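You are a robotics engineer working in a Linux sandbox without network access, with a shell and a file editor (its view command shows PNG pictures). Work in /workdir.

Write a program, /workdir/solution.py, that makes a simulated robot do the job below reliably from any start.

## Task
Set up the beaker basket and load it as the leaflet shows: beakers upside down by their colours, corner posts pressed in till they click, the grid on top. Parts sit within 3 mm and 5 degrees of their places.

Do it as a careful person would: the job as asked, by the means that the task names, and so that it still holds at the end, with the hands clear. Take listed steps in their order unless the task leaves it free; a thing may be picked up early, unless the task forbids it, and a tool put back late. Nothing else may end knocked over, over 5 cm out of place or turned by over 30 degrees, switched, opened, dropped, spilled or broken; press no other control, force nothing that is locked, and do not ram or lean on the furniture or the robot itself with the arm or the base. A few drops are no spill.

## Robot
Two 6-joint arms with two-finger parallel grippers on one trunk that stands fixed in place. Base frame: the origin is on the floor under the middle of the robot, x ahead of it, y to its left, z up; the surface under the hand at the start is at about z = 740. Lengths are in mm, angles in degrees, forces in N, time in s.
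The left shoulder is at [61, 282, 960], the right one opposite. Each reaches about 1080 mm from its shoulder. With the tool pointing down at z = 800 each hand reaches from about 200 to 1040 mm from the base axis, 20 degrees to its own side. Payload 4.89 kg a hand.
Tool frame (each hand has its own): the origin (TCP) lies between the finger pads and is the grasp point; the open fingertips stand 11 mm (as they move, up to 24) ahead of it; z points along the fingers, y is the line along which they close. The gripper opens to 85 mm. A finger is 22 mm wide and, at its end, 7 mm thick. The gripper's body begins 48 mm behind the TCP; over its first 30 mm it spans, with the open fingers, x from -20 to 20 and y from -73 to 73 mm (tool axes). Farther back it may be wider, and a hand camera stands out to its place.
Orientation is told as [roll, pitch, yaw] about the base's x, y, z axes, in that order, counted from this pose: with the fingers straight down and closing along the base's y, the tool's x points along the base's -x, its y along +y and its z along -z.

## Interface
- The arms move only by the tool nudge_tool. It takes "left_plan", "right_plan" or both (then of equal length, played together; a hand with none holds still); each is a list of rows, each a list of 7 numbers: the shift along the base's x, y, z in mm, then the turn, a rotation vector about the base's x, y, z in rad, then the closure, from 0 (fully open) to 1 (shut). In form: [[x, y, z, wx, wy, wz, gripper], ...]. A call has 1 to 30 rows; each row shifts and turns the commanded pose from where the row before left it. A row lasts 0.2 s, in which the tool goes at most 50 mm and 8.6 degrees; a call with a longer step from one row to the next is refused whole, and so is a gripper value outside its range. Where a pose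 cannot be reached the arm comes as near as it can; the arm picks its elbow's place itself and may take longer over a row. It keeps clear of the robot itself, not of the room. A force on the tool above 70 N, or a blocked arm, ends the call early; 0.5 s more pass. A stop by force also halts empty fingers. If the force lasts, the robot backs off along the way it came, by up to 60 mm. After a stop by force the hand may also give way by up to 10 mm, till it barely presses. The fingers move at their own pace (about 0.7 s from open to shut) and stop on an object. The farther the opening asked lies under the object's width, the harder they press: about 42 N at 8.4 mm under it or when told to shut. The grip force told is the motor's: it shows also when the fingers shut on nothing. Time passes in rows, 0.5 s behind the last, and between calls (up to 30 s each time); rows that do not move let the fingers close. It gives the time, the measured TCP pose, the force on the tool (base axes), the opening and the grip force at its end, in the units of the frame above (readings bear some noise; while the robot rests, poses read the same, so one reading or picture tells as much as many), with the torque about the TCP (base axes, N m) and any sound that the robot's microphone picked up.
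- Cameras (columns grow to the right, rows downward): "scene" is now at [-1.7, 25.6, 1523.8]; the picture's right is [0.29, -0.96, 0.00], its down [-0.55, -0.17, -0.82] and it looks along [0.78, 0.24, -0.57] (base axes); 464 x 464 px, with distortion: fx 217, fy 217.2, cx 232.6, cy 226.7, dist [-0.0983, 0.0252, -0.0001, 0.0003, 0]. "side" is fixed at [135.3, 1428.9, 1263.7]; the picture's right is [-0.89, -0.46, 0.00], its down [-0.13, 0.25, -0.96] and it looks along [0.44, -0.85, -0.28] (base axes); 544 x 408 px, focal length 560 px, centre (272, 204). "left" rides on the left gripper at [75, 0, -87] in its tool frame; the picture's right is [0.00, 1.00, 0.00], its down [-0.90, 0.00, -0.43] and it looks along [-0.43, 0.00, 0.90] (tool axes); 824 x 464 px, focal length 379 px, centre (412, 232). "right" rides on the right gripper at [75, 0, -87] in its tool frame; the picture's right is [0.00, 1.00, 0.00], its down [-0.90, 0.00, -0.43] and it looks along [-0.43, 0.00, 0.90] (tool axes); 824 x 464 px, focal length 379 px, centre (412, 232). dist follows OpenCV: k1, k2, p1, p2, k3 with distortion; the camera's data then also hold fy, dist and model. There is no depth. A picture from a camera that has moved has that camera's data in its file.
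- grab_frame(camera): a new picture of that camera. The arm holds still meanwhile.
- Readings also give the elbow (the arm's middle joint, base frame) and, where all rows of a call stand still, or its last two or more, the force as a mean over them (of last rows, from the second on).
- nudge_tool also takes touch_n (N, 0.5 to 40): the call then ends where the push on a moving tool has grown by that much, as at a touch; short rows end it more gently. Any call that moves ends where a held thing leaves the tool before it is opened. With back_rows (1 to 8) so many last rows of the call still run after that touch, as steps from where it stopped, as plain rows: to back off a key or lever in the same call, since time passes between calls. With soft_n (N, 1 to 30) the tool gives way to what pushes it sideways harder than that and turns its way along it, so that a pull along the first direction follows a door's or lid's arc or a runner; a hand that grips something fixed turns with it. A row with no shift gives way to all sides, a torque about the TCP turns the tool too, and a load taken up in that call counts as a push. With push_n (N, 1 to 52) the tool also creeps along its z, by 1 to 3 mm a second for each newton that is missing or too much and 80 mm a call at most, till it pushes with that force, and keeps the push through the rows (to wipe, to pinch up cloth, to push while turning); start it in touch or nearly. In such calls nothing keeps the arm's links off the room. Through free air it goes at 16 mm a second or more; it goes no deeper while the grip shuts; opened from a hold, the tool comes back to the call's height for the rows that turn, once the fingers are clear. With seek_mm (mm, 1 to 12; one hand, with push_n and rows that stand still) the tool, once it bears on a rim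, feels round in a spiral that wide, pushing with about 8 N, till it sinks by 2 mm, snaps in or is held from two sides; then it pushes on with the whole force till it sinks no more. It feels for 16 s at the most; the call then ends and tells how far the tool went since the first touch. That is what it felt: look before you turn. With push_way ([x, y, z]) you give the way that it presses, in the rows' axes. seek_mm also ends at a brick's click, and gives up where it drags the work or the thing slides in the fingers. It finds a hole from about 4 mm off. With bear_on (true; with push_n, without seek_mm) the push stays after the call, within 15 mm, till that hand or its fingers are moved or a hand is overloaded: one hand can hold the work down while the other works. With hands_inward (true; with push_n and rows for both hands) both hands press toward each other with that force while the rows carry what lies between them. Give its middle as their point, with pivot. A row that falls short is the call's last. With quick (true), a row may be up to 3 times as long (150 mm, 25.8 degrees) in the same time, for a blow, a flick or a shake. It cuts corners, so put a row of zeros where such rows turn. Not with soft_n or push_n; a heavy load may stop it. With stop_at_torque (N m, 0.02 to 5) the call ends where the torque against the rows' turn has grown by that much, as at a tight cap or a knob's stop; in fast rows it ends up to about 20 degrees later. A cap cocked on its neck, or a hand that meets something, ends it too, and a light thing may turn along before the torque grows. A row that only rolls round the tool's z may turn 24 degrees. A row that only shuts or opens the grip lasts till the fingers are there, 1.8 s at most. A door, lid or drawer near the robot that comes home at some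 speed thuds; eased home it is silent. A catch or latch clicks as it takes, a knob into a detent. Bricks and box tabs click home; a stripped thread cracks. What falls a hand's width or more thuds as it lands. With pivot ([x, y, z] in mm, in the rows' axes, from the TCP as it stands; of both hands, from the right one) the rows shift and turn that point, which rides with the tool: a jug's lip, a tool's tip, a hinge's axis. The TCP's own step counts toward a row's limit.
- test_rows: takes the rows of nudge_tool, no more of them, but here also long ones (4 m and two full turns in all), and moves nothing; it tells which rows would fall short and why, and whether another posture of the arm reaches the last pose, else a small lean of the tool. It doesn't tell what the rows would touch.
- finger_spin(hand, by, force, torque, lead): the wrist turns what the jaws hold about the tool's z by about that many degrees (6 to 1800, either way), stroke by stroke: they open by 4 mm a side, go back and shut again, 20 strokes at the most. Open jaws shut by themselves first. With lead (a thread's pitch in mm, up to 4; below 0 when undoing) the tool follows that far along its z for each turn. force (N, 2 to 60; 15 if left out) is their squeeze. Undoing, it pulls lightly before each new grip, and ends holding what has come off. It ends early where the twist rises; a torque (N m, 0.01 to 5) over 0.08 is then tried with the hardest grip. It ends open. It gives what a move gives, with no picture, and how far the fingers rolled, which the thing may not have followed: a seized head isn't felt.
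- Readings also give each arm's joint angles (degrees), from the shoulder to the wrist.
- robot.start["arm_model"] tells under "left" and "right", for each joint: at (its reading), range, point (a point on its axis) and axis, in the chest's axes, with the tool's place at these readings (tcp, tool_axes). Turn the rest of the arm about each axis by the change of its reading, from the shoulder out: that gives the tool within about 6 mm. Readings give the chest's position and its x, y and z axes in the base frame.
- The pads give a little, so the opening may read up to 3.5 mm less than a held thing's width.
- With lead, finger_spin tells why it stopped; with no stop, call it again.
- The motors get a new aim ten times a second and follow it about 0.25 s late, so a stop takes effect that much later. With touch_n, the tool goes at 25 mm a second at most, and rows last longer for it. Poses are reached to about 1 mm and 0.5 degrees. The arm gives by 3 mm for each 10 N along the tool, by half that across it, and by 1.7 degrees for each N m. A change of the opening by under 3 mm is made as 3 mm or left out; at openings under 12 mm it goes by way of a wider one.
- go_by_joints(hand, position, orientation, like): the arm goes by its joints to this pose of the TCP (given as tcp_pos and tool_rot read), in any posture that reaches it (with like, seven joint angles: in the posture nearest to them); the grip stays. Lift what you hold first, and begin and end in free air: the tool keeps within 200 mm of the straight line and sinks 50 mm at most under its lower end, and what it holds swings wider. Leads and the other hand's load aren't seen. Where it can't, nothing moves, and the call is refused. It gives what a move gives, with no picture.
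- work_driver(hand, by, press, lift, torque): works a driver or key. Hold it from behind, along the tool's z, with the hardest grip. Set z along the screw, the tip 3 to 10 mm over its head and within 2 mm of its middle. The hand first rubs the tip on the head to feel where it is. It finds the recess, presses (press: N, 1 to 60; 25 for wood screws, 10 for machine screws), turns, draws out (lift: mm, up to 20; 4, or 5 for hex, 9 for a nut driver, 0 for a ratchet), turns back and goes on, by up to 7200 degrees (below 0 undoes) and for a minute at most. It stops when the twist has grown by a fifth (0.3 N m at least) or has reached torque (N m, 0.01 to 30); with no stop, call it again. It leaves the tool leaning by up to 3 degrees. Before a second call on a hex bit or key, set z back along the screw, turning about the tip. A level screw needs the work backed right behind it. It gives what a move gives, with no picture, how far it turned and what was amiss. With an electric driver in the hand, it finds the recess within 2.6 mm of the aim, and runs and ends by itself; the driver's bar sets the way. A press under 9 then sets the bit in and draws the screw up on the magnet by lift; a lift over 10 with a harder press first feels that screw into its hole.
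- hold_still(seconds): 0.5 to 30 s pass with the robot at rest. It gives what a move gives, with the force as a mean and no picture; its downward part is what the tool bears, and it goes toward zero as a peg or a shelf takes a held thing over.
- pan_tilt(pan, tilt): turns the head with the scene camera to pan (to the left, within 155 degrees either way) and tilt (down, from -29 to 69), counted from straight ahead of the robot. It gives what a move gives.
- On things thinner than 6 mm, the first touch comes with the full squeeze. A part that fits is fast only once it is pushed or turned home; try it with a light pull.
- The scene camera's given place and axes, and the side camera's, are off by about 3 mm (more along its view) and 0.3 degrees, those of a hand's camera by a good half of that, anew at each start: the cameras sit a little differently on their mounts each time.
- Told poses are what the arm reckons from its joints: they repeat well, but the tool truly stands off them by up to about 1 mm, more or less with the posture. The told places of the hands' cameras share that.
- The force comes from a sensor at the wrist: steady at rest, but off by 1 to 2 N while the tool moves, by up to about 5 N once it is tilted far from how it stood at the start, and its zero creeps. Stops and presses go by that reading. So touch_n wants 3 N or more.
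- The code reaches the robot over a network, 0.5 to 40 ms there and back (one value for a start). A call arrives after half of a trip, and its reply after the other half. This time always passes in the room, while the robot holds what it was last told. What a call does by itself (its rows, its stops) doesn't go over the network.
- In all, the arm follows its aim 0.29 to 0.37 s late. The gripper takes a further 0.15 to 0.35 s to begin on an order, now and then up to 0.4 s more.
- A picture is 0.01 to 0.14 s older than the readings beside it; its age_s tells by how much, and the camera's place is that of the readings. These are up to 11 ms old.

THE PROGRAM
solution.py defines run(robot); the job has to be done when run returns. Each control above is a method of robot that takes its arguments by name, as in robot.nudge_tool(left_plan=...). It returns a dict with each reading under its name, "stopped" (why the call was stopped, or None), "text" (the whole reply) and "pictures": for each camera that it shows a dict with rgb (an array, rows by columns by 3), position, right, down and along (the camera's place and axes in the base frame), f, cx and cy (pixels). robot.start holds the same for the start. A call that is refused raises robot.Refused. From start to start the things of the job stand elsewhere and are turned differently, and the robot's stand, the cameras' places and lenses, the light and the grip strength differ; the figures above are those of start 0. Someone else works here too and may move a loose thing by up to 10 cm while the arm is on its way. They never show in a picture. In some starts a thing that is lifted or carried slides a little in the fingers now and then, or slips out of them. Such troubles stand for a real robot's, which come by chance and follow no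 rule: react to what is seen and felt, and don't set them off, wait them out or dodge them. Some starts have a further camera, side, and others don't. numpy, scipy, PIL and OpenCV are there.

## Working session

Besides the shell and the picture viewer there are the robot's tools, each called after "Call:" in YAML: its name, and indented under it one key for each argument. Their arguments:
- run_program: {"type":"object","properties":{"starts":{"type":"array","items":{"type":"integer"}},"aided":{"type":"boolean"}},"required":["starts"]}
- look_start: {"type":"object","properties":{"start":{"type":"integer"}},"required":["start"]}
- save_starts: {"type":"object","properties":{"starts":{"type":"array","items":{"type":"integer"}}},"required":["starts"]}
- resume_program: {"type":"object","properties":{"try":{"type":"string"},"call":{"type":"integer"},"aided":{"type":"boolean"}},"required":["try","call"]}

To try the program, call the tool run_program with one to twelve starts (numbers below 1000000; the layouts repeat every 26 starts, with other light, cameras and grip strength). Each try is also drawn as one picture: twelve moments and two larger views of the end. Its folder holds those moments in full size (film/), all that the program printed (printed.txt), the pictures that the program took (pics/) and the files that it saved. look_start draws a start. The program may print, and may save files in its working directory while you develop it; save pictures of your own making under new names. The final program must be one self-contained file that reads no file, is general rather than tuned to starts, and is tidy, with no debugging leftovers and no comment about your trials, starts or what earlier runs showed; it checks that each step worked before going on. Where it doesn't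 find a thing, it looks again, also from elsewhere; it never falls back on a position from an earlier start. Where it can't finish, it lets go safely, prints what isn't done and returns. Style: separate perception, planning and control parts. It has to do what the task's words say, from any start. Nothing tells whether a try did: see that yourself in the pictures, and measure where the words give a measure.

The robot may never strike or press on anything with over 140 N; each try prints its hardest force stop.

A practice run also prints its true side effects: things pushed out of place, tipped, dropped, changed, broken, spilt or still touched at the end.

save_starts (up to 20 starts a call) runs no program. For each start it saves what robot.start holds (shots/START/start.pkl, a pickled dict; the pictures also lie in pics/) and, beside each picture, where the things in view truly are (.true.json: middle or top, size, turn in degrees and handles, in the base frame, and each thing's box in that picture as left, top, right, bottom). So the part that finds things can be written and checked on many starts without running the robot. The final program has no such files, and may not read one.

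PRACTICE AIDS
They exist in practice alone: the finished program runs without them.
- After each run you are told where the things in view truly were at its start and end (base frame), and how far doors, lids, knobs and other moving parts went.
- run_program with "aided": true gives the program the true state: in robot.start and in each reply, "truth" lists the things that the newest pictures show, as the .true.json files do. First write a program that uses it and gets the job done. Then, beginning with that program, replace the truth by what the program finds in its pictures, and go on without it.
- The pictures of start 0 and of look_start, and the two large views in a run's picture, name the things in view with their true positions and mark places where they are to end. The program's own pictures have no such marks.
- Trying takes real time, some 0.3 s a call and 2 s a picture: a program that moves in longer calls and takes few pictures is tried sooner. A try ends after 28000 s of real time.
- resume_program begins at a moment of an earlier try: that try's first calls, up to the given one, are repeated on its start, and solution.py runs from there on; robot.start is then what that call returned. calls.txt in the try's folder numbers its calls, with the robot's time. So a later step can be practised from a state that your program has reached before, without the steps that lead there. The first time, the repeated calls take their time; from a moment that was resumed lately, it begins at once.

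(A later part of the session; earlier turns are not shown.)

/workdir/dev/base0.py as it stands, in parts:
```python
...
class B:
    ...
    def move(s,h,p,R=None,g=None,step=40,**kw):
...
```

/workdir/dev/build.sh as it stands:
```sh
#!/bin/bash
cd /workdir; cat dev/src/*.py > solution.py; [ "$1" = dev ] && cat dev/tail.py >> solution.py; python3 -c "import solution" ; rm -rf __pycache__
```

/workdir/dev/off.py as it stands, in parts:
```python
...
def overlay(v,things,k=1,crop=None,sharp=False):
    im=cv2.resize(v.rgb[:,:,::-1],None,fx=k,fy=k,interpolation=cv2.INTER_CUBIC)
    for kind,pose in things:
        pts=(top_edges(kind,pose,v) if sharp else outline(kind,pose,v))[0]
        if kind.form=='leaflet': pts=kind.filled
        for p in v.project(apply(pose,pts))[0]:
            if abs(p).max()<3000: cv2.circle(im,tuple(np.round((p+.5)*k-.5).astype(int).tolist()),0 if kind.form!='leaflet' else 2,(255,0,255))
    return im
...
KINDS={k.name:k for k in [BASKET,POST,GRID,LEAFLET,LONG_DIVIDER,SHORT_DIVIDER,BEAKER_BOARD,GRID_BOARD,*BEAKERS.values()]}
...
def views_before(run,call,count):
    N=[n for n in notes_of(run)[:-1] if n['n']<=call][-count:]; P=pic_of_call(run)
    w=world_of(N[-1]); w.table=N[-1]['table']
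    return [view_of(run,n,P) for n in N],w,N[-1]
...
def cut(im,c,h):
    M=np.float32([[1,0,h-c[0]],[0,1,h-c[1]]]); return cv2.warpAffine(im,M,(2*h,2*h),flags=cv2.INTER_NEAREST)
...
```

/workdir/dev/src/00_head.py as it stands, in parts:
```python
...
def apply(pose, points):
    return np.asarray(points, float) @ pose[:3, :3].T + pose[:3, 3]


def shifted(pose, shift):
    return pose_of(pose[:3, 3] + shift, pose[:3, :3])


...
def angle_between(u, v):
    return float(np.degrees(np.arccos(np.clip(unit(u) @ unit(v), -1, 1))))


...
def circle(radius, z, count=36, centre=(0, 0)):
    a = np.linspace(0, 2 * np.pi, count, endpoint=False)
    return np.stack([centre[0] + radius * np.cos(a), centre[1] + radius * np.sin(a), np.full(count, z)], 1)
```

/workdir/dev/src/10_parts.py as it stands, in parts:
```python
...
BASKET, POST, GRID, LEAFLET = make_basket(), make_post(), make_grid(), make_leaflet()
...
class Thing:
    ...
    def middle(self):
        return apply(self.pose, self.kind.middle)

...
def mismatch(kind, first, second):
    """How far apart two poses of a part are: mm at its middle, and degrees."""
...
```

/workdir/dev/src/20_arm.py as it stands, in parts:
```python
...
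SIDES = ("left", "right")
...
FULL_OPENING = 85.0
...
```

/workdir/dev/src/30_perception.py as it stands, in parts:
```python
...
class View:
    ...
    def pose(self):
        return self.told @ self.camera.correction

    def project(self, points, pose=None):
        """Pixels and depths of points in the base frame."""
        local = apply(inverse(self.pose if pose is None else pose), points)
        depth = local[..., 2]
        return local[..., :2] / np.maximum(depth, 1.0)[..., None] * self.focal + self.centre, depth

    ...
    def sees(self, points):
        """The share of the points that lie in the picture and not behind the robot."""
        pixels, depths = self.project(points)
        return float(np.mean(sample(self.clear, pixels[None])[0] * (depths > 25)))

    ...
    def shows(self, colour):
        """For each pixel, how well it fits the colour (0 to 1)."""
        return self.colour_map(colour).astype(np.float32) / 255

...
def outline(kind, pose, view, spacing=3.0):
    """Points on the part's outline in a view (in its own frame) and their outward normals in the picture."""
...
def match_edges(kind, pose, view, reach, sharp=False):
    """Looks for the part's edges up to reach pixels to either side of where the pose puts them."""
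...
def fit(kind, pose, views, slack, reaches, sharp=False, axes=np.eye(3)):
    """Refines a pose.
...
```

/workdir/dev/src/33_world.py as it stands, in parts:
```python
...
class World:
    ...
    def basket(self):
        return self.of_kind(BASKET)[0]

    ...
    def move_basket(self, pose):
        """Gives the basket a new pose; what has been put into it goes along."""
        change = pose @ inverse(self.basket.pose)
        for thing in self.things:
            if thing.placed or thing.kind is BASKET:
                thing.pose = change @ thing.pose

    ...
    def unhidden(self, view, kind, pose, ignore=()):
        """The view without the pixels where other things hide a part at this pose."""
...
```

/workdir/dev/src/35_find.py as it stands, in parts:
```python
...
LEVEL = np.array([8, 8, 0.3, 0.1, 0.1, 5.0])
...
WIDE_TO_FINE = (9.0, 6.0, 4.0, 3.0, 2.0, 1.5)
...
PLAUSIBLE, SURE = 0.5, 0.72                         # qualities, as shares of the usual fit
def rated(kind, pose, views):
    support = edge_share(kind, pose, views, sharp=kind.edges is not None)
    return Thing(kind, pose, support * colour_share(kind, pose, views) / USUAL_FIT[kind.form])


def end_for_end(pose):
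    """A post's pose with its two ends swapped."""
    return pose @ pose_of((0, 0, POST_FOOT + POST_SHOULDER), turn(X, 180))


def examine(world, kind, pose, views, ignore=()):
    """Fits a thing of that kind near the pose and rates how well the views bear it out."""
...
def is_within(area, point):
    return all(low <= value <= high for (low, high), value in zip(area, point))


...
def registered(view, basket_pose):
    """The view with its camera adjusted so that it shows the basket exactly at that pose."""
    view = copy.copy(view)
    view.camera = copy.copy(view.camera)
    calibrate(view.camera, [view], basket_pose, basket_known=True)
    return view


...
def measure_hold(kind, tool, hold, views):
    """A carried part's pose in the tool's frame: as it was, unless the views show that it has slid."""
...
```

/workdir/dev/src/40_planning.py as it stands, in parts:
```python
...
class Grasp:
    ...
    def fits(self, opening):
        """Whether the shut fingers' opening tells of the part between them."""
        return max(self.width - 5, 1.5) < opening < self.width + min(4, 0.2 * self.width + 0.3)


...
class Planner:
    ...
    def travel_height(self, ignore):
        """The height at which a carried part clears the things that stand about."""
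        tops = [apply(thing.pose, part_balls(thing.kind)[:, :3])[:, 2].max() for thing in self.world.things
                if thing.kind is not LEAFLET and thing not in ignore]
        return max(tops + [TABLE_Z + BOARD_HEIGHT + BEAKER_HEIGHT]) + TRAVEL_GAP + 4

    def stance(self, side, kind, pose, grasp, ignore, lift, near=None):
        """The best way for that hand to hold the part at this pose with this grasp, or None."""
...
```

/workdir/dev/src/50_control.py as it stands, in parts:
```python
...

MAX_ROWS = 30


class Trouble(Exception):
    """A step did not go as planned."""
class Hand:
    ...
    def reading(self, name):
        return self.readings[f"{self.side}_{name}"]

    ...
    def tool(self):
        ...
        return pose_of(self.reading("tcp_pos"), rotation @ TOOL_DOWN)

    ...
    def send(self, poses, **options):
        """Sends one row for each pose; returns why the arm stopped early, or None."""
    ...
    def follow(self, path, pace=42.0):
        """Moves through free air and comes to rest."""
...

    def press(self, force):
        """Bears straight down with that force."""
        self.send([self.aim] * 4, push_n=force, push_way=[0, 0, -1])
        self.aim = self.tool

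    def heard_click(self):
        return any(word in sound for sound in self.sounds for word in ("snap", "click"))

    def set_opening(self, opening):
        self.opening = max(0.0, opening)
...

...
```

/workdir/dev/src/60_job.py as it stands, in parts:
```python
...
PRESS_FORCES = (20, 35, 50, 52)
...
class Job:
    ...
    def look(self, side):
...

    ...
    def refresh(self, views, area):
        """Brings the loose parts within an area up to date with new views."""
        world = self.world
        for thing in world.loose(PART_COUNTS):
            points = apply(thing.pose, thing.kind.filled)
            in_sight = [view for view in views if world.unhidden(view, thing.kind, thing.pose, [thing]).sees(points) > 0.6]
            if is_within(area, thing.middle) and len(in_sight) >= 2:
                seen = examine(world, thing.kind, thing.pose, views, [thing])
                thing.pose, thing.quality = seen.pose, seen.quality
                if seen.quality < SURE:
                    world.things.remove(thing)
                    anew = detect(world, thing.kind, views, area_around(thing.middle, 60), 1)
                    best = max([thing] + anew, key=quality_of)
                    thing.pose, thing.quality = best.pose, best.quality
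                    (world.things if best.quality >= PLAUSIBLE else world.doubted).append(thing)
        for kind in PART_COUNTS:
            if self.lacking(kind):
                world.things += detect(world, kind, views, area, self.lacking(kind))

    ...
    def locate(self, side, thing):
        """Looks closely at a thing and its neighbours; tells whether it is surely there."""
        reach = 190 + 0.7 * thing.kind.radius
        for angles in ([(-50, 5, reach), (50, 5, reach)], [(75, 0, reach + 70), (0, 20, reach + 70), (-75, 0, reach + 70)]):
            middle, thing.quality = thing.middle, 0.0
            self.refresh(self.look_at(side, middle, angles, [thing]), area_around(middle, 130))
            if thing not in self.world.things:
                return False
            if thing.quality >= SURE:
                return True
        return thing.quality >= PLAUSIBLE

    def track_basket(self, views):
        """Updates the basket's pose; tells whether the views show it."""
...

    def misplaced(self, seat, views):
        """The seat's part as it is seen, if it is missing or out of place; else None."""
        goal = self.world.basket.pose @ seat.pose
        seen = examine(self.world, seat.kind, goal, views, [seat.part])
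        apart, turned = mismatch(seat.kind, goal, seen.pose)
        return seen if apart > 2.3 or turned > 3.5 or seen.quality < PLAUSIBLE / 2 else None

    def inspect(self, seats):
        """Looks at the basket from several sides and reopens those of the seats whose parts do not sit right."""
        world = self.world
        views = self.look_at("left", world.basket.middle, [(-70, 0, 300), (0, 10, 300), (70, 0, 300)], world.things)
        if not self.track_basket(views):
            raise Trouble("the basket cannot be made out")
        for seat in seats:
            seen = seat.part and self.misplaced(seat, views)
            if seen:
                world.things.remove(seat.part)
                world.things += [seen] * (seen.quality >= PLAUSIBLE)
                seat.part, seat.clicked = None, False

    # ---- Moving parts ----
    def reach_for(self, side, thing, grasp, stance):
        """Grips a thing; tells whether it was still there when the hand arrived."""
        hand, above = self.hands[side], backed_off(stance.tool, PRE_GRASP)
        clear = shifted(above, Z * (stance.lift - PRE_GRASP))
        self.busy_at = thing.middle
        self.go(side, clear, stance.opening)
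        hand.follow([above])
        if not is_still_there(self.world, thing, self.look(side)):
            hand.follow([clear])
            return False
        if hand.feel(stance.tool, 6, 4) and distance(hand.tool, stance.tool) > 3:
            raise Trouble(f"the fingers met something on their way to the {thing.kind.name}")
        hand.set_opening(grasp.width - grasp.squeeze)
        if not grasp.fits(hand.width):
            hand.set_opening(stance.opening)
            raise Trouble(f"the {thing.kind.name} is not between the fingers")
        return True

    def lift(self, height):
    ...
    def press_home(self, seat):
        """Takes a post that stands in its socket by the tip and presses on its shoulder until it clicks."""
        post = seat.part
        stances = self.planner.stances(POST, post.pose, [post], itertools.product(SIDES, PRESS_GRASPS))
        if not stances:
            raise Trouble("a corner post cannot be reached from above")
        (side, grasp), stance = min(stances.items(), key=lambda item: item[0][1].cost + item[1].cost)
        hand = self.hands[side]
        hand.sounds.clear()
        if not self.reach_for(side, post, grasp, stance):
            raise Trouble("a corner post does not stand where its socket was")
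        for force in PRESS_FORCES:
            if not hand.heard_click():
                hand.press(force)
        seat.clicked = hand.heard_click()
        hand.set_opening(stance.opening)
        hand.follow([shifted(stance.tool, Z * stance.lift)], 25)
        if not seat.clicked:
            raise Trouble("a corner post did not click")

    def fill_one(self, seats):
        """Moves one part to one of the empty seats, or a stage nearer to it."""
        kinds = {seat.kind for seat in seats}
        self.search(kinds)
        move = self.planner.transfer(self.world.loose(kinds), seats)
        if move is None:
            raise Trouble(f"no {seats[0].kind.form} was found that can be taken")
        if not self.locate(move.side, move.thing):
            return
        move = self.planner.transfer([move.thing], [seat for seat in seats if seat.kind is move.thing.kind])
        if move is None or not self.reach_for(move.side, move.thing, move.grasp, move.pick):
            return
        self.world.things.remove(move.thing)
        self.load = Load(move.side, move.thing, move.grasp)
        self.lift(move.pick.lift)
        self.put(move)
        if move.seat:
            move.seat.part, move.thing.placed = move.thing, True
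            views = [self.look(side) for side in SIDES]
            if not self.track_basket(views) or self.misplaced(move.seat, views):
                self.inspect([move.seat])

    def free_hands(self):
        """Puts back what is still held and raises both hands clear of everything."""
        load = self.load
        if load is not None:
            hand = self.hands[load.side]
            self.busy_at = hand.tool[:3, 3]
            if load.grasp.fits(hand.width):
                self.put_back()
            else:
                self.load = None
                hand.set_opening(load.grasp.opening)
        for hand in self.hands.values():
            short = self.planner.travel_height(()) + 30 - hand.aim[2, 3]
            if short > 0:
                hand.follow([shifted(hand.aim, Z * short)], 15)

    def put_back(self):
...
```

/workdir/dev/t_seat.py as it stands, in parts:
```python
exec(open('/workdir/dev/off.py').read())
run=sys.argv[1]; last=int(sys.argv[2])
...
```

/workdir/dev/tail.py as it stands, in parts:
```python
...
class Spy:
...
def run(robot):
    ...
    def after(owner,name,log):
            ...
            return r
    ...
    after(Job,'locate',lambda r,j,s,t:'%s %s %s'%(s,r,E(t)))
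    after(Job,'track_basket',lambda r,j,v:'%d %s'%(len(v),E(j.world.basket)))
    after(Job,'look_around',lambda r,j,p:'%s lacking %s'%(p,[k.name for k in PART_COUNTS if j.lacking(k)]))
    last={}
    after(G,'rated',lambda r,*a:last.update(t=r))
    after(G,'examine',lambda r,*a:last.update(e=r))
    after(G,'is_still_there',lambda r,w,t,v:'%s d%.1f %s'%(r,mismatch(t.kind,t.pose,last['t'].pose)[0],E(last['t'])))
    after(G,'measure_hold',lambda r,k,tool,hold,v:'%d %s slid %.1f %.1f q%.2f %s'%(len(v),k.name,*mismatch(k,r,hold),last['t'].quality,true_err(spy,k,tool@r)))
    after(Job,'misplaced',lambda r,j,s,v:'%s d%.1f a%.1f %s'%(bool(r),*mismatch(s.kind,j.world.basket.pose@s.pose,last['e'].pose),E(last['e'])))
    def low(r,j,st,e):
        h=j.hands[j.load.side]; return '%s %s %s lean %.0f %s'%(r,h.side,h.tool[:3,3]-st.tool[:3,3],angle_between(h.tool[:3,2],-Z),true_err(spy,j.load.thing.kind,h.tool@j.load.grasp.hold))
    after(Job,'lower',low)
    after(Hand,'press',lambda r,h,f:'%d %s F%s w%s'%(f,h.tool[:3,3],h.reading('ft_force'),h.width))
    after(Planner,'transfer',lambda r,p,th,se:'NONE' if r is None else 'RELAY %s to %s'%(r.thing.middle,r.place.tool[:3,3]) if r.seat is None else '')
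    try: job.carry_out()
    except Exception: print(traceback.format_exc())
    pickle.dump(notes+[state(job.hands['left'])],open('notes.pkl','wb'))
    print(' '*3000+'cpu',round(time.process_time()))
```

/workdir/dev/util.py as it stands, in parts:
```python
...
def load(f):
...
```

```bash
cd /workdir && cat > dev/ed.py <<'EOF'
def sub(f,a,b):
    import glob
    f=glob.glob('/workdir/dev/src/%s*.py'%f)[0] if f[0].isdigit() else f
    s=open(f).read(); assert s.count(a)==1,(f,a,s.count(a)); open(f,'w').write(s.replace(a,b))
def subdef(f,name,new):
    """replace a whole def/class block"""
    import glob,re
    f=glob.glob('/workdir/dev/src/%s*.py'%f)[0] if f[0].isdigit() else f
    L=open(f).read().split('\n'); idx=[i for i,l in enumerate(L) if re.match(r'\s*(def|class) %s\b'%name,l)]; assert len(idx)==1,(name,idx)
    i=idx[0]; ind=len(L[i])-len(L[i].lstrip()); j=i+1
    while j<len(L) and (not L[j].strip() or len(L[j])-len(L[j].lstrip())>ind): j+=1
    while not L[j-1].strip(): j-=1
    open(f,'w').write('\n'.join(L[:i]+new.strip('\n').split('\n')+L[j:]))
EOF
python3 - <<'EOF'
exec(open('/workdir/dev/ed.py').read())
subdef('50','press','''
    def press(self, force):
        """Bears straight down with that force, then takes the load off again."""
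        self.send([self.aim] * 4, push_n=force, push_way=[0, 0, -1])
        eased = self.tool
        self.aim = shifted(eased, -Z * ARM_GIVE * self.reading("ft_force")[2])
        self.send([eased] * 3)
        self.aim = self.tool
''')
sub('50','MAX_ROWS = 30\n','MAX_ROWS = 30\nARM_GIVE = 0.3                                      # mm for each newton along the tool\n')
subdef('35','is_still_there','''
def examine_level(world, thing, views, slack=LEVEL):
    """Like examine, for a known thing that has kept its height and tilt."""
    views = [world.unhidden(view, thing.kind, thing.pose, [thing]) for view in views]
    return rated(thing.kind, fit(thing.kind, thing.pose, views, slack, WIDE_TO_FINE[1:]), views)


def in_sight(world, thing, view):
    """The share of a thing that a view shows."""
    return world.unhidden(view, thing.kind, thing.pose, [thing]).sees(apply(thing.pose, thing.kind.filled))


def is_still_there(world, thing, view):
    """Whether a view from just above a thing bears out its pose."""
    if in_sight(world, thing, view) < 0.15:
        return True
    seen = examine_level(world, thing, [view], LEVEL / 3)
    return seen.quality >= PLAUSIBLE and mismatch(thing.kind, thing.pose, seen.pose)[0] < 3.5


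def misplaced(world, part, views):
    """What is seen of a part that should sit in the basket at its pose; None if it sits right."""
    seen = max(examine_level(world, part, views), examine(world, part.kind, part.pose, views, [part]),
               key=lambda thing: thing.quality - 0.22 * (angle_between(thing.pose[:3, 2], Z) > 0.5
                                                         or abs(thing.middle[2] - part.middle[2]) > 1.5))
    apart, turned = mismatch(part.kind, part.pose, seen.pose)
    leeway = 2.3 if part.kind.form == "beaker" else 3.0
    return seen if apart > leeway or turned > 3.5 or seen.quality < 0.7 * PLAUSIBLE else None
''')
sub('60','''            points = apply(thing.pose, thing.kind.filled)
            in_sight = [view for view in views if world.unhidden(view, thing.kind, thing.pose, [thing]).sees(points) > 0.6]
            if is_within(area, thing.middle) and len(in_sight) >= 2:
''','''            if is_within(area, thing.middle) and sum(in_sight(world, thing, view) > 0.6 for view in views) >= 2:
''')
s=open('/workdir/dev/src/60_job.py').read()
a=s.index('    def misplaced(self'); b=s.index('    def inspect(self')
open('/workdir/dev/src/60_job.py','w').write(s[:a]+s[b:])
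sub('60','seen = seat.part and self.misplaced(seat, views)','seen = seat.part and not seat.clicked and misplaced(world, seat.part, views)')
sub('60','''                seat.part, seat.clicked = None, False
''','''                seat.part = None
''')
sub('60','''            move.seat.part, move.thing.placed = move.thing, True
            views = [self.look(side) for side in SIDES]
            if not self.track_basket(views) or self.misplaced(move.seat, views):
''','''            move.thing.pose, move.thing.placed = self.world.basket.pose @ move.seat.pose, True
            move.seat.part, move.seat.clicked = move.thing, move.thing.kind is POST and self.hands[move.side].heard_click()
            views = [self.look(side) for side in SIDES]
            if not self.track_basket(views) or misplaced(self.world, move.thing, views):
''')
sub('60','''        if not grasp.fits(hand.width):
            hand.set_opening(stance.opening)
            raise Trouble(f"the {thing.kind.name} is not between the fingers")
        return True
''','''        return True
''')
sub('60','''        self.world.things.remove(move.thing)
        self.load = Load''','''        if not move.grasp.fits(self.hands[move.side].width):
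            raise Trouble(f"the {move.thing.kind.name} is not between the fingers")
        self.world.things.remove(move.thing)
        self.load = Load''')
sub('60','''        for force in PRESS_FORCES:
''','''        if not grasp.fits(hand.width):
            seat.part, post.placed, post.pose = None, False, end_for_end(post.pose)
            raise Trouble("a corner post does not stand with its thin end up")
        for force in PRESS_FORCES:
''')
subdef('60','free_hands','''
    def free_hands(self):
        """Puts back what is still carried, lets go and raises both hands clear of everything."""
        if self.load is not None:
            hand = self.hands[self.load.side]
            self.busy_at = hand.tool[:3, 3]
            if self.load.grasp.fits(hand.width):
                self.put_back()
            self.load = None
        for hand in self.hands.values():
            if hand.opening < max(hand.width - 2, 12):
                hand.set_opening(min(hand.width + 14, FULL_OPENING))
            short = self.planner.travel_height(()) + 30 - hand.aim[2, 3]
            if short > 0:
                hand.follow([shifted(hand.aim, Z * short)], 15)
''')
sub('dev/tail.py','''    after(Job,'misplaced',lambda r,j,s,v:'%s d%.1f a%.1f %s'%(bool(r),*mismatch(s.kind,j.world.basket.pose@s.pose,last['e'].pose),E(last['e'])))
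''','''    after(G,'examine_level',lambda r,*a:last.update(l=r))
    after(G,'misplaced',lambda r,w,p,v:(r or len(v)==2) and '%s d%.1f a%.1f %s free q%.2f'%(bool(r),*mismatch(p.kind,p.pose,(r or last['l']).pose),E(r or last['l']),last['e'].quality))
''')
EOF
dev/build.sh dev
```

```text
(no output)
```

Call:
run_program:
  starts: [52,53]
  aided: true

```text
start 52: the program ran to its end; ended at 1410 s after 648 calls; force stops 0; side effects: none; picture: runs/012_start52/film.png
truly, at the start (base frame, mm): beaker basket middle [795.0, 260.0, 772.0], turned -90.0 degrees; long divider middle [690.0, 557.0, 776.0], turned -91.0 degrees; short divider middle [630.0, 559.0, 776.0], turned -91.0 degrees; short divider middle [626.0, -65.0, 776.0], turned -83.0 degrees; juice beaker middle [883.0, -57.0, 790.0], turned -69.0 degrees; juice beaker middle [774.0, 45.0, 790.0], turned -83.0 degrees; juice beaker middle [794.0, -184.0, 790.0], turned 31.0 degrees; juice beaker middle [909.0, -145.0, 790.0], turned -103.0 degrees; juice beaker middle [785.0, -47.0, 790.0], turned -83.0 degrees; juice beaker middle [889.0, 65.0, 790.0], turned -6.0 degrees; hold-down grid middle [831.0, 554.0, 770.0], turned -91.0 degrees; corner post middle [634.0, 71.0, 757.0], turned 19.0 degrees; corner post middle [728.0, -15.0, 757.0], turned -51.0 degrees; corner post middle [655.0, -39.0, 757.0], turned -2.0 degrees; corner post middle [667.0, -177.0, 757.0], turned 12.0 degrees; beaker basket beaker board middle [760.0, -50.0, 752.0], turned -83.0 degrees
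truly, at the end (base frame, mm): beaker basket middle [796.0, 259.0, 772.0], turned -90.0 degrees; long divider middle [796.0, 259.0, 776.0], turned 90.0 degrees; short divider middle [796.0, 297.0, 776.0], turned 180.0 degrees; short divider middle [796.0, 221.0, 776.0], turned 0.0 degrees; juice beaker middle [757.0, 183.0, 790.0], turned -37.0 degrees; juice beaker middle [833.0, 260.0, 790.0], turned -62.0 degrees; juice beaker middle [757.0, 335.0, 790.0], turned 114.0 degrees; juice beaker middle [834.0, 335.0, 790.0], turned -71.0 degrees; juice beaker middle [758.0, 260.0, 790.0], turned -63.0 degrees; juice beaker middle [834.0, 183.0, 790.0], turned -36.0 degrees; hold-down grid middle [797.0, 259.0, 852.0], turned 90.0 degrees; corner post middle [711.0, 382.0, 822.0], turned -133.0 degrees; corner post middle [711.0, 136.0, 822.0], turned -180.0 degrees; corner post middle [881.0, 382.0, 822.0], turned 93.0 degrees; corner post middle [881.0, 136.0, 822.0], turned -145.0 degrees; beaker basket grid board middle [765.0, 555.0, 752.0], turned -91.0 degrees
                                                                                                                                                                                                                                                                                                                                                                                                                                                                                                                                                                                                                                                                                                                                                                                                                                                                                                                                                                                                                                                                                                                                                                                                                                                                                                                                                                  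                                                                                                                                                                                                                                                                                                                                                                                                                                                                                                                                                                                                                                                                                                                                                                                                                                                                                                                                                                                                                                                                                                                                                                                                                          cpu 265

start 53: the program ran to its end; ended at 1499 s after 674 calls; force stops 0; side effects: none; picture: runs/012_start53/film.png
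truly, at the start (base frame, mm): beaker basket middle [809.0, 300.0, 772.0], turned 13.0 degrees; long divider middle [750.0, 599.0, 776.0], turned -90.0 degrees; short divider middle [690.0, 599.0, 776.0], turned -90.0 degrees; short divider middle [685.0, 5.0, 776.0], turned -90.0 degrees; juice beaker middle [937.0, 5.0, 790.0], turned -90.0 degrees; juice beaker middle [845.0, 97.0, 790.0], turned -90.0 degrees; juice beaker middle [801.0, -93.0, 790.0], turned -103.0 degrees; juice beaker middle [931.0, -101.0, 790.0], turned -81.0 degrees; juice beaker middle [845.0, 5.0, 790.0], turned -90.0 degrees; juice beaker middle [937.0, 97.0, 790.0], turned -90.0 degrees; hold-down grid middle [891.0, 599.0, 770.0], turned -90.0 degrees; corner post middle [726.0, 121.0, 757.0], turned -55.0 degrees; corner post middle [726.0, 60.0, 757.0], turned -56.0 degrees; corner post middle [753.0, -2.0, 757.0], turned 60.0 degrees; corner post middle [631.0, -98.0, 750.0], turned 54.0 degrees; beaker basket grid board middle [825.0, 599.0, 752.0], turned -90.0 degrees
truly, at the end (base frame, mm): beaker basket middle [809.0, 299.0, 772.0], turned 13.0 degrees; long divider middle [809.0, 299.0, 776.0], turned -167.0 degrees; short divider middle [846.0, 308.0, 776.0], turned 103.0 degrees; short divider middle [772.0, 290.0, 776.0], turned -77.0 degrees; juice beaker middle [743.0, 245.0, 790.0], turned -51.0 degrees; juice beaker middle [801.0, 336.0, 790.0], turned -115.0 degrees; juice beaker middle [874.0, 353.0, 790.0], turned -117.0 degrees; juice beaker middle [726.0, 320.0, 790.0], turned -39.0 degrees; juice beaker middle [818.0, 262.0, 790.0], turned -106.0 degrees; juice beaker middle [890.0, 280.0, 790.0], turned -118.0 degrees; hold-down grid middle [809.0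, 299.0, 852.0], turned -167.0 degrees; corner post middle [670.0, 354.0, 822.0], turned 13.0 degrees; corner post middle [709.0, 188.0, 822.0], turned -77.0 degrees; corner post middle [909.0, 410.0, 822.0], turned 168.0 degrees; corner post middle [948.0, 244.0, 822.0], turned 14.0 degrees
                                                                                                                                                                                                                                                                                                                                                                                                                                                                                                                                                                                                                                                                                                                                                                                                                                                                                                                                                                                                                                                                                                                                                                                                                                                                                                                                                                                                                                                                                                                                                                                                                                                                                                                                                                                                                                                                                                                                                                                                                                                                                                                                                                                           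                                                                                                                                                                                                                                                                                                                                                                                                 cpu 290
```

```bash
cd /workdir && grep -v "track_basket\|is_still_there True\|locate .* True" runs/012_start52/printed.txt | cut -c1-150 | tail -42; grep -c "" runs/012_start53/printed.txt; grep "Trouble\|misplaced True\|RELAY\|NONE\|#" runs/012_start53/printed.txt | cut -c1-160
```

```text
Trouble: the left hand fell short of its aim.
372 look_around [880.  136.2 822. ] lacking []
372 transfer RELAY [655.2 -38.9 757. ] to [784.8 -56.5 775.4]
376 transfer RELAY [655.  -38.9 757. ] to [784.8 -56.5 775.4]
385 measure_hold 1 corner post slid 0.0 0.0 q0.99 (true-est 0.2 -0.3 0.2 y0.0 t0.2)
387 lower True left [-0.2  0.3  0. ] lean 0 (true-est 0.3 -0.4 -0.2 y0.0 t0.3)
405 measure_hold 2 corner post slid 0.0 0.0 q0.99 (true-est -0.4 0.4 -0.1 y0.0 t-0.1)
407 lower True left [-0.   0.1  1. ] lean 45 (true-est 0.5 -0.4 0.0 y0.0 t-0.1)
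411 misplaced False d0.4 a0.0 corner post q1.27 (true-est 0.5 -0.0 1.0 y0.0 t-0.0) free q1.29
   # 418 ['heard: snap']
419 press 20 [880.1 382.3 865.3] F[-3.1, 0.3, 8.0] w8.0
   # 439 ['heard: thud', 'stopped in row 4 (left hand): the held thing left the tool; the commanded pose is now the measured one']
Trouble: the part slipped out of the fingers.
454 look_around [833.8 521.6 907.7] lacking []
470 measure_hold 2 hold-down grid slid 0.5 0.3 q1.17 (true-est 0.1 -0.4 0.1 y-0.0 t-0.4)
472 lower True left [ 1.1 -0.3 -0.8] lean 0 (true-est 0.3 -0.6 0.3 y-0.0 t-0.1)
476 misplaced False d1.4 a0.1 hold-down grid q1.20 (true-est 0.0 -0.2 0.0 y0.0 t-0.1) free q1.20
483 misplaced True d0.4 a0.0 red beaker q0.30 (true-est -0.0 -0.1 -0.5 y0.0 t-0.0) free q0.29
483 misplaced True d1.0 a0.0 red beaker q0.33 (true-est 0.1 0.5 -0.5 y0.0 t-0.0) free q0.35
483 misplaced True d0.2 a0.0 blue beaker q0.31 (true-est -0.6 0.6 -0.5 y0.0 t-0.0) free q0.33
483 misplaced True d0.5 a0.0 blue beaker q0.28 (true-est -0.0 0.5 -0.5 y0.0 t-0.0) free q0.32
483 misplaced True d0.9 a0.0 red beaker q0.29 (true-est -0.1 0.6 -0.5 y0.0 t-0.0) free q0.29
512 look_around [760.5 -49.9 748. ] lacking ['red beaker', 'blue beaker']
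521 look_around [765.2 555.3 748. ] lacking ['red beaker', 'blue beaker']
529 look_around [795.6 259.2 789. ] lacking ['red beaker', 'blue beaker']
569 transfer NONE
Trouble: no beaker was found that can be taken.
Trouble: the basket cannot be made out.
Trouble: the basket cannot be made out.
Trouble: the basket cannot be made out.
Trouble: the basket cannot be made out.
Trouble: the basket cannot be made out.
Trouble: the basket cannot be made out.
Trouble: the basket cannot be made out.
Trouble: the basket cannot be made out.
Trouble: the basket cannot be made out.
Trouble: the basket cannot be made out.
Trouble: the basket cannot be made out.
Trouble: the basket cannot be made out.
Trouble: the basket cannot be made out.
Not done: red beaker, red beaker, blue beaker, blue beaker, red beaker.
                                                                                                                                                      
181
   # 307 ['heard: snap']
Trouble: the left hand fell short of its aim.
324 transfer RELAY [726.3 121.6 757. ] to [822.8 -18.  776.7]
329 transfer RELAY [726.1 121.4 756.9] to [822.8 -18.  776.7]
   # 371 ['heard: snap']
374 transfer RELAY [725.7  60.3 757. ] to [ 703.  -202.7  769.9]
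   # 406 ['heard: snap']
Trouble: the left hand fell short of its aim.
423 transfer RELAY [752.9  -1.2 756.9] to [814.5  21.2 775.4]
427 transfer RELAY [753.5  -1.7 756.8] to [814.5  21.2 775.4]
   # 470 ['heard: snap']
Trouble: the left hand fell short of its aim.
515 misplaced True d0.2 a0.0 red beaker q0.31 (true-est -0.1 0.1 -0.5 y0.0 t-0.0) free q0.30
515 misplaced True d1.1 a0.0 red beaker q0.27 (true-est 0.7 0.4 -0.6 y0.0 t-0.0) free q0.32
515 misplaced True d0.6 a0.0 blue beaker q0.29 (true-est 0.6 0.6 -0.5 y0.0 t-0.0) free q0.28
515 misplaced True d1.1 a0.0 blue beaker q0.25 (true-est 0.2 -0.6 -0.5 y0.0 t-0.0) free q0.26
601 transfer NONE
Trouble: no beaker was found that can be taken.
Trouble: the basket cannot be made out.
Trouble: the basket cannot be made out.
Trouble: the basket cannot be made out.
Trouble: the basket cannot be made out.
Trouble: the basket cannot be made out.
Trouble: the basket cannot be made out.
Trouble: the basket cannot be made out.
Trouble: the basket cannot be made out.
Trouble: the basket cannot be made out.
Trouble: the basket cannot be made out.
Trouble: the basket cannot be made out.
Trouble: the basket cannot be made out.
```

View /workdir/runs/012_start52/film.png

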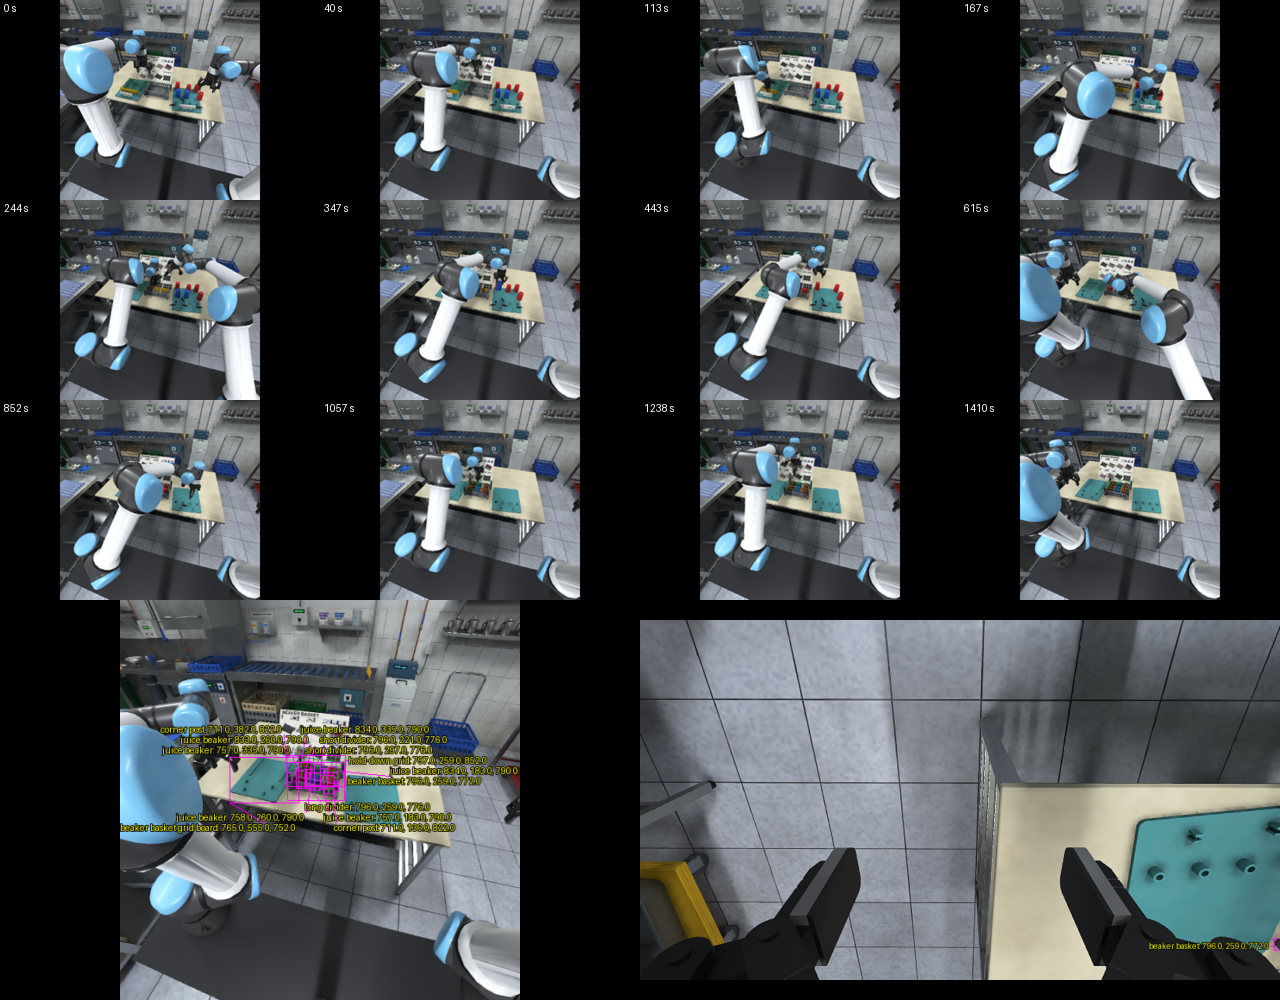

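```bash
cd /workdir && grep -h -A1 " press " runs/012_start5[23]/printed.txt | cut -c1-140; sed -n 304,312p runs/012_start53/calls.txt
```

```text
289 press 20 [710.  382.2 866.4] F[0.5, 0.0, 7.0] w8.0
   # 290 ['heard: snap']
291 press 35 [710.4 382.8 862.1] F[-0.3, 0.8, 11.2] w8.0
297 locate left True corner post q0.90 (true-est -0.5 -0.4 0.2 y0.0 t0.0)
--
322 press 20 [710.3 136.6 865.5] F[-2.5, 1.4, 7.1] w8.0
329 locate right True corner post q1.07 (true-est -0.1 0.1 0.0 y0.0 t-0.0)
--
354 press 20 [880.4 136.3 865.8] F[-0.6, 1.0, 10.7] w8.0
   # 355 ['heard: snap']
356 press 35 [880.9 136.2 862.1] F[-0.7, 1.3, 14.0] w8.0
Trouble: the left hand fell short of its aim.
--
419 press 20 [880.1 382.3 865.3] F[-3.1, 0.3, 8.0] w8.0
427 track_basket 3 basket q0.90 (true-est 0.5 -0.3 0.0 y-0.0 t-0.0)
--
306 press 20 [944.2 244.  868.2] F[-0.4, -0.1, 10.4] w8.0
   # 307 ['heard: snap']
308 press 35 [944.4 243.9 863.3] F[-1.4, 0.3, 14.1] w8.0
Trouble: the left hand fell short of its aim.
--
372 press 20 [669.4 353.6 865.7] F[-1.7, -0.1, 7.0] w8.0
374 transfer RELAY [725.7  60.3 757. ] to [ 703.  -202.7  769.9]
--
405 press 20 [709.4 188.2 866.6] F[-0.1, -0.3, 7.6] w8.0
   # 406 ['heard: snap']
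407 press 35 [709.1 187.8 862.2] F[-0.9, 0.7, 11.6] w8.0
Trouble: the left hand fell short of its aim.
--
469 press 20 [909.3 409.8 867. ] F[-1.0, 0.4, 10.1] w8.0
   # 470 ['heard: snap']
471 press 35 [909.2 409.8 862.5] F[-0.4, 0.0, 13.8] w8.0
Trouble: the left hand fell short of its aim.
304 690.0 s nudge_tool
305 691.4 s nudge_tool
306 692.7 s nudge_tool
307 694.2 s nudge_tool
308 695.5 s nudge_tool
309 697.8 s nudge_tool
310 699.5 s nudge_tool
311 702.8 s nudge_tool
312 702.8 s grab_frame
```

```bash
cd /workdir && grep -h "^4[7-8]. track_basket" runs/012_start52/printed.txt; grep -h "^5[01]. track_basket\|grid" runs/012_start53/printed.txt; grep -h "track_basket" runs/012_start5[23]/printed.txt | awk '{print $3,$5}' | sort | uniq -c | awk '{printf "%s:%s(%s) ",$2,$3,$1}'; echo; grep -h "measure_hold\|lower " runs/012_start53/printed.txt | cut -c1-130
```

```text
470 track_basket 2 basket q0.67 (true-est 0.4 -0.9 0.0 y-0.0 t-0.0)
476 track_basket 2 basket q0.59 (true-est 0.3 -0.3 0.0 y0.0 t-0.0)
483 track_basket 3 basket q0.55 (true-est 0.4 -0.2 0.0 y-0.0 t-0.0)
491 locate left True hold-down grid q1.14 (true-est -0.5 -0.1 -0.7 y0.1 t-0.1)
494 is_still_there True d0.4 hold-down grid q1.26 (true-est -0.1 -0.0 -0.7 y0.2 t-0.1)
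502 track_basket 2 basket q0.58 (true-est 0.2 0.2 0.0 y-0.1 t-0.0)
502 measure_hold 2 hold-down grid slid 0.5 0.5 q1.13 (true-est 0.6 0.6 -0.1 y-0.2 t-0.6)
508 track_basket 2 basket q0.61 (true-est 0.3 -0.0 0.0 y-0.1 t-0.0)
508 misplaced False d0.7 a0.1 hold-down grid q1.08 (true-est 0.7 -0.2 0.0 y-0.2 t-0.0) free q1.08
515 track_basket 3 basket q0.55 (true-est 0.5 0.1 0.0 y-0.0 t-0.0)
2:q0.58(1) 2:q0.59(1) 2:q0.61(1) 2:q0.67(1) 2:q0.78(1) 2:q0.79(1) 2:q0.80(1) 2:q0.82(1) 2:q0.90(1) 2:q0.91(1) 2:q0.92(1) 2:q0.93(1) 2:q0.95(1) 2:q0.96(3) 2:q0.97(2) 2:q0.99(1) 2:q1.00(1) 2:q1.01(2) 2:q1.02(1) 2:q1.03(2) 2:q1.04(2) 2:q1.05(2) 2:q1.07(4) 2:q1.08(6) 2:q1.09(3) 2:q1.10(3) 2:q1.11(1) 2:q1.13(1) 2:q1.15(2) 2:q1.16(1) 2:q1.17(2) 2:q1.19(1) 2:q1.21(1) 2:q1.23(2) 2:q1.24(1) 3:q0.34(4) 3:q0.35(9) 3:q0.40(9) 3:q0.41(2) 3:q0.42(1) 3:q0.55(2) 3:q0.90(1) 3:q0.91(2) 3:q0.92(1) 3:q0.93(1) 3:q0.94(2) 3:q0.95(1) 3:q1.02(1) 3:q1.04(2) 3:q1.07(1) 
57 measure_hold 2 long divider slid 0.7 0.4 q1.17 (true-est -0.4 -0.6 0.5 y0.1 t-0.4)
59 lower True left [ 0.3 -0.3 -0.1] lean 0 (true-est -0.5 -0.9 0.1 y0.1 t-0.2)
86 measure_hold 2 short divider slid 0.0 0.0 q1.23 (true-est -0.3 0.7 0.3 y0.0 t-0.4)
88 lower True left [ 0.4 -0.1  0.1] lean 0 (true-est 0.1 0.7 -0.0 y0.5 t-0.1)
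108 measure_hold 2 short divider slid 4.2 3.1 q1.19 (true-est 0.2 -2.2 -3.1 y0.4 t-3.1)
110 lower False left [ 0.3 -0.5 55.6] lean 3 (true-est 0.3 -2.1 -3.6 y0.4 t2.9)
114 measure_hold 2 short divider slid 1.1 0.6 q1.20 (true-est 0.4 -1.5 -3.2 y0.5 t2.4)
116 lower True left [ 0.5 -0.3  4.1] lean 4 (true-est 0.0 -1.4 -2.1 y0.4 t1.8)
142 measure_hold 2 blue beaker slid 0.0 0.0 q1.00 (true-est -0.2 0.4 -0.7 y0.0 t-0.4)
144 lower True left [ 0.7 -0.1  0.6] lean 0 (true-est -0.3 -0.0 -0.1 y0.0 t-0.1)
164 measure_hold 2 blue beaker slid 0.0 0.0 q1.05 (true-est 0.4 -0.6 -0.6 y0.0 t-0.2)
166 lower True left [0.1 0.1 0.4] lean 12 (true-est 0.1 -0.1 0.1 y0.0 t-0.1)
186 measure_hold 2 red beaker slid 1.3 0.8 q1.03 (true-est -0.2 -0.2 0.7 y0.0 t-1.0)
188 lower True left [-0.3 -0.7 -0.1] lean 13 (true-est -0.3 0.3 0.6 y0.0 t0.9)
220 measure_hold 2 red beaker slid 1.3 1.1 q1.03 (true-est -0.3 0.3 0.4 y0.0 t-0.9)
222 lower True left [-0.3  0.4  0.3] lean 13 (true-est -0.4 0.5 0.2 y0.0 t0.8)
242 measure_hold 2 red beaker slid 0.0 0.0 q1.11 (true-est -0.0 0.3 -0.7 y0.0 t-0.2)
244 lower True right [ 0.3 -0.   0.3] lean 24 (true-est 0.3 -0.0 0.2 y0.0 t-0.1)
264 measure_hold 2 red beaker slid 0.0 0.0 q1.09 (true-est 0.6 0.4 0.6 y0.0 t0.9)
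266 lower True right [0.3 0.  0. ] lean 24 (true-est 0.6 0.8 0.5 y0.0 t0.9)
292 measure_hold 2 corner post slid 0.0 0.0 q0.98 (true-est 0.3 0.1 -0.2 y0.0 t-0.0)
294 lower True left [-0.2  0.   1.4] lean 45 (true-est -0.1 -0.1 -0.4 y0.0 t-0.1)
338 measure_hold 1 corner post slid 3.1 2.6 q0.00 (true-est 3.6 -0.7 -1.3 y0.0 t1.7)
340 lower True right [-0.2  0.   1.7] lean 43 (true-est 4.0 0.0 -1.9 y0.0 t1.5)
358 measure_hold 2 corner post slid 0.0 0.0 q0.97 (true-est -0.1 0.2 -0.4 y0.0 t-0.2)
360 lower True left [ 0.4 -0.3  1.3] lean 45 (true-est -0.4 0.5 -0.3 y0.0 t-0.2)
391 measure_hold 2 corner post slid 0.0 0.0 q0.84 (true-est -0.0 -0.5 -0.1 y0.0 t-0.3)
393 lower True left [0.2 0.2 1.8] lean 45 (true-est 0.9 -0.5 -0.8 y0.0 t-0.1)
436 measure_hold 1 corner post slid 0.0 0.0 q0.29 (true-est 0.0 0.1 -0.2 y0.0 t0.0)
438 lower True left [ 0.2 -0.2  0.4] lean 0 (true-est -0.1 0.1 -0.4 y0.0 t0.0)
455 measure_hold 2 corner post slid 0.0 0.0 q1.07 (true-est 0.5 -0.5 -0.3 y0.0 t-0.1)
457 lower True left [0.1 0.3 1.4] lean 45 (true-est -0.0 -0.0 -0.5 y0.0 t-0.3)
502 measure_hold 2 hold-down grid slid 0.5 0.5 q1.13 (true-est 0.6 0.6 -0.1 y-0.2 t-0.6)
504 lower True left [-0.1  0.3 -0.6] lean 0 (true-est 0.4 -0.2 0.1 y-0.2 t-0.1)
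```

```bash
cd /workdir && cat > dev/v_hold.py <<'EOF'
exec(open('/workdir/dev/off.py').read())
rows=[]
for arg in sys.argv[1:]:
    r,c,k=arg.split(':'); run='/workdir/runs/'+r
    V,w,n=views_before(run,int(c),int(k)); V=V[::-1]
    side,kn,hold,tool=n['load']; kind=KINDS[kn]
    if len(V)>1:
        b=examine(w,BASKET,w.basket.pose,V,[w.basket]); w.move_basket(b.pose); V[1]=registered(V[1],w.basket.pose)
    h=measure_hold(kind,tool,hold,V)
    print(arg,mismatch(kind,h,hold),'before',[round(rated(kind,tool@hold,[v]).quality,2) for v in V],'after',[round(rated(kind,tool@h,[v]).quality,2) for v in V])
    row=[]
    for v in V:
        im=overlay(v,[(kind,tool@h)],2)
        for q in v.project(apply(tool@hold,outline(kind,tool@hold,v)[0]))[0]:
            if abs(q).max()<3000: cv2.circle(im,tuple(np.round((q+.5)*2-.5).astype(int).tolist()),0,(0,255,255))
        for q in match_edges(kind,tool@h,v,2.0).targets: cv2.circle(im,tuple(np.round((q+.5)*2-.5).astype(int).tolist()),1,(0,255,0))
        row.append(cut(im,np.clip(v.project(apply(tool@h,kind.middle))[0]*2,350,(1298,578)),350))
    rows.append(np.hstack(row+[row[0]*0]*(2-len(row))))
cv2.imwrite('/tmp/a.png',np.vstack(rows))
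EOF
python3 dev/v_hold.py 012_start53:108:2 012_start53:338:1
```

```text
012_start53:108:2 (4.152249470991525, 3.087593043954589) before [1.33, 0.88] after [1.35, 0.75]
012_start53:338:1 (3.0543346828278604, 2.5956436282889097) before [0.0] after [0.57]
```

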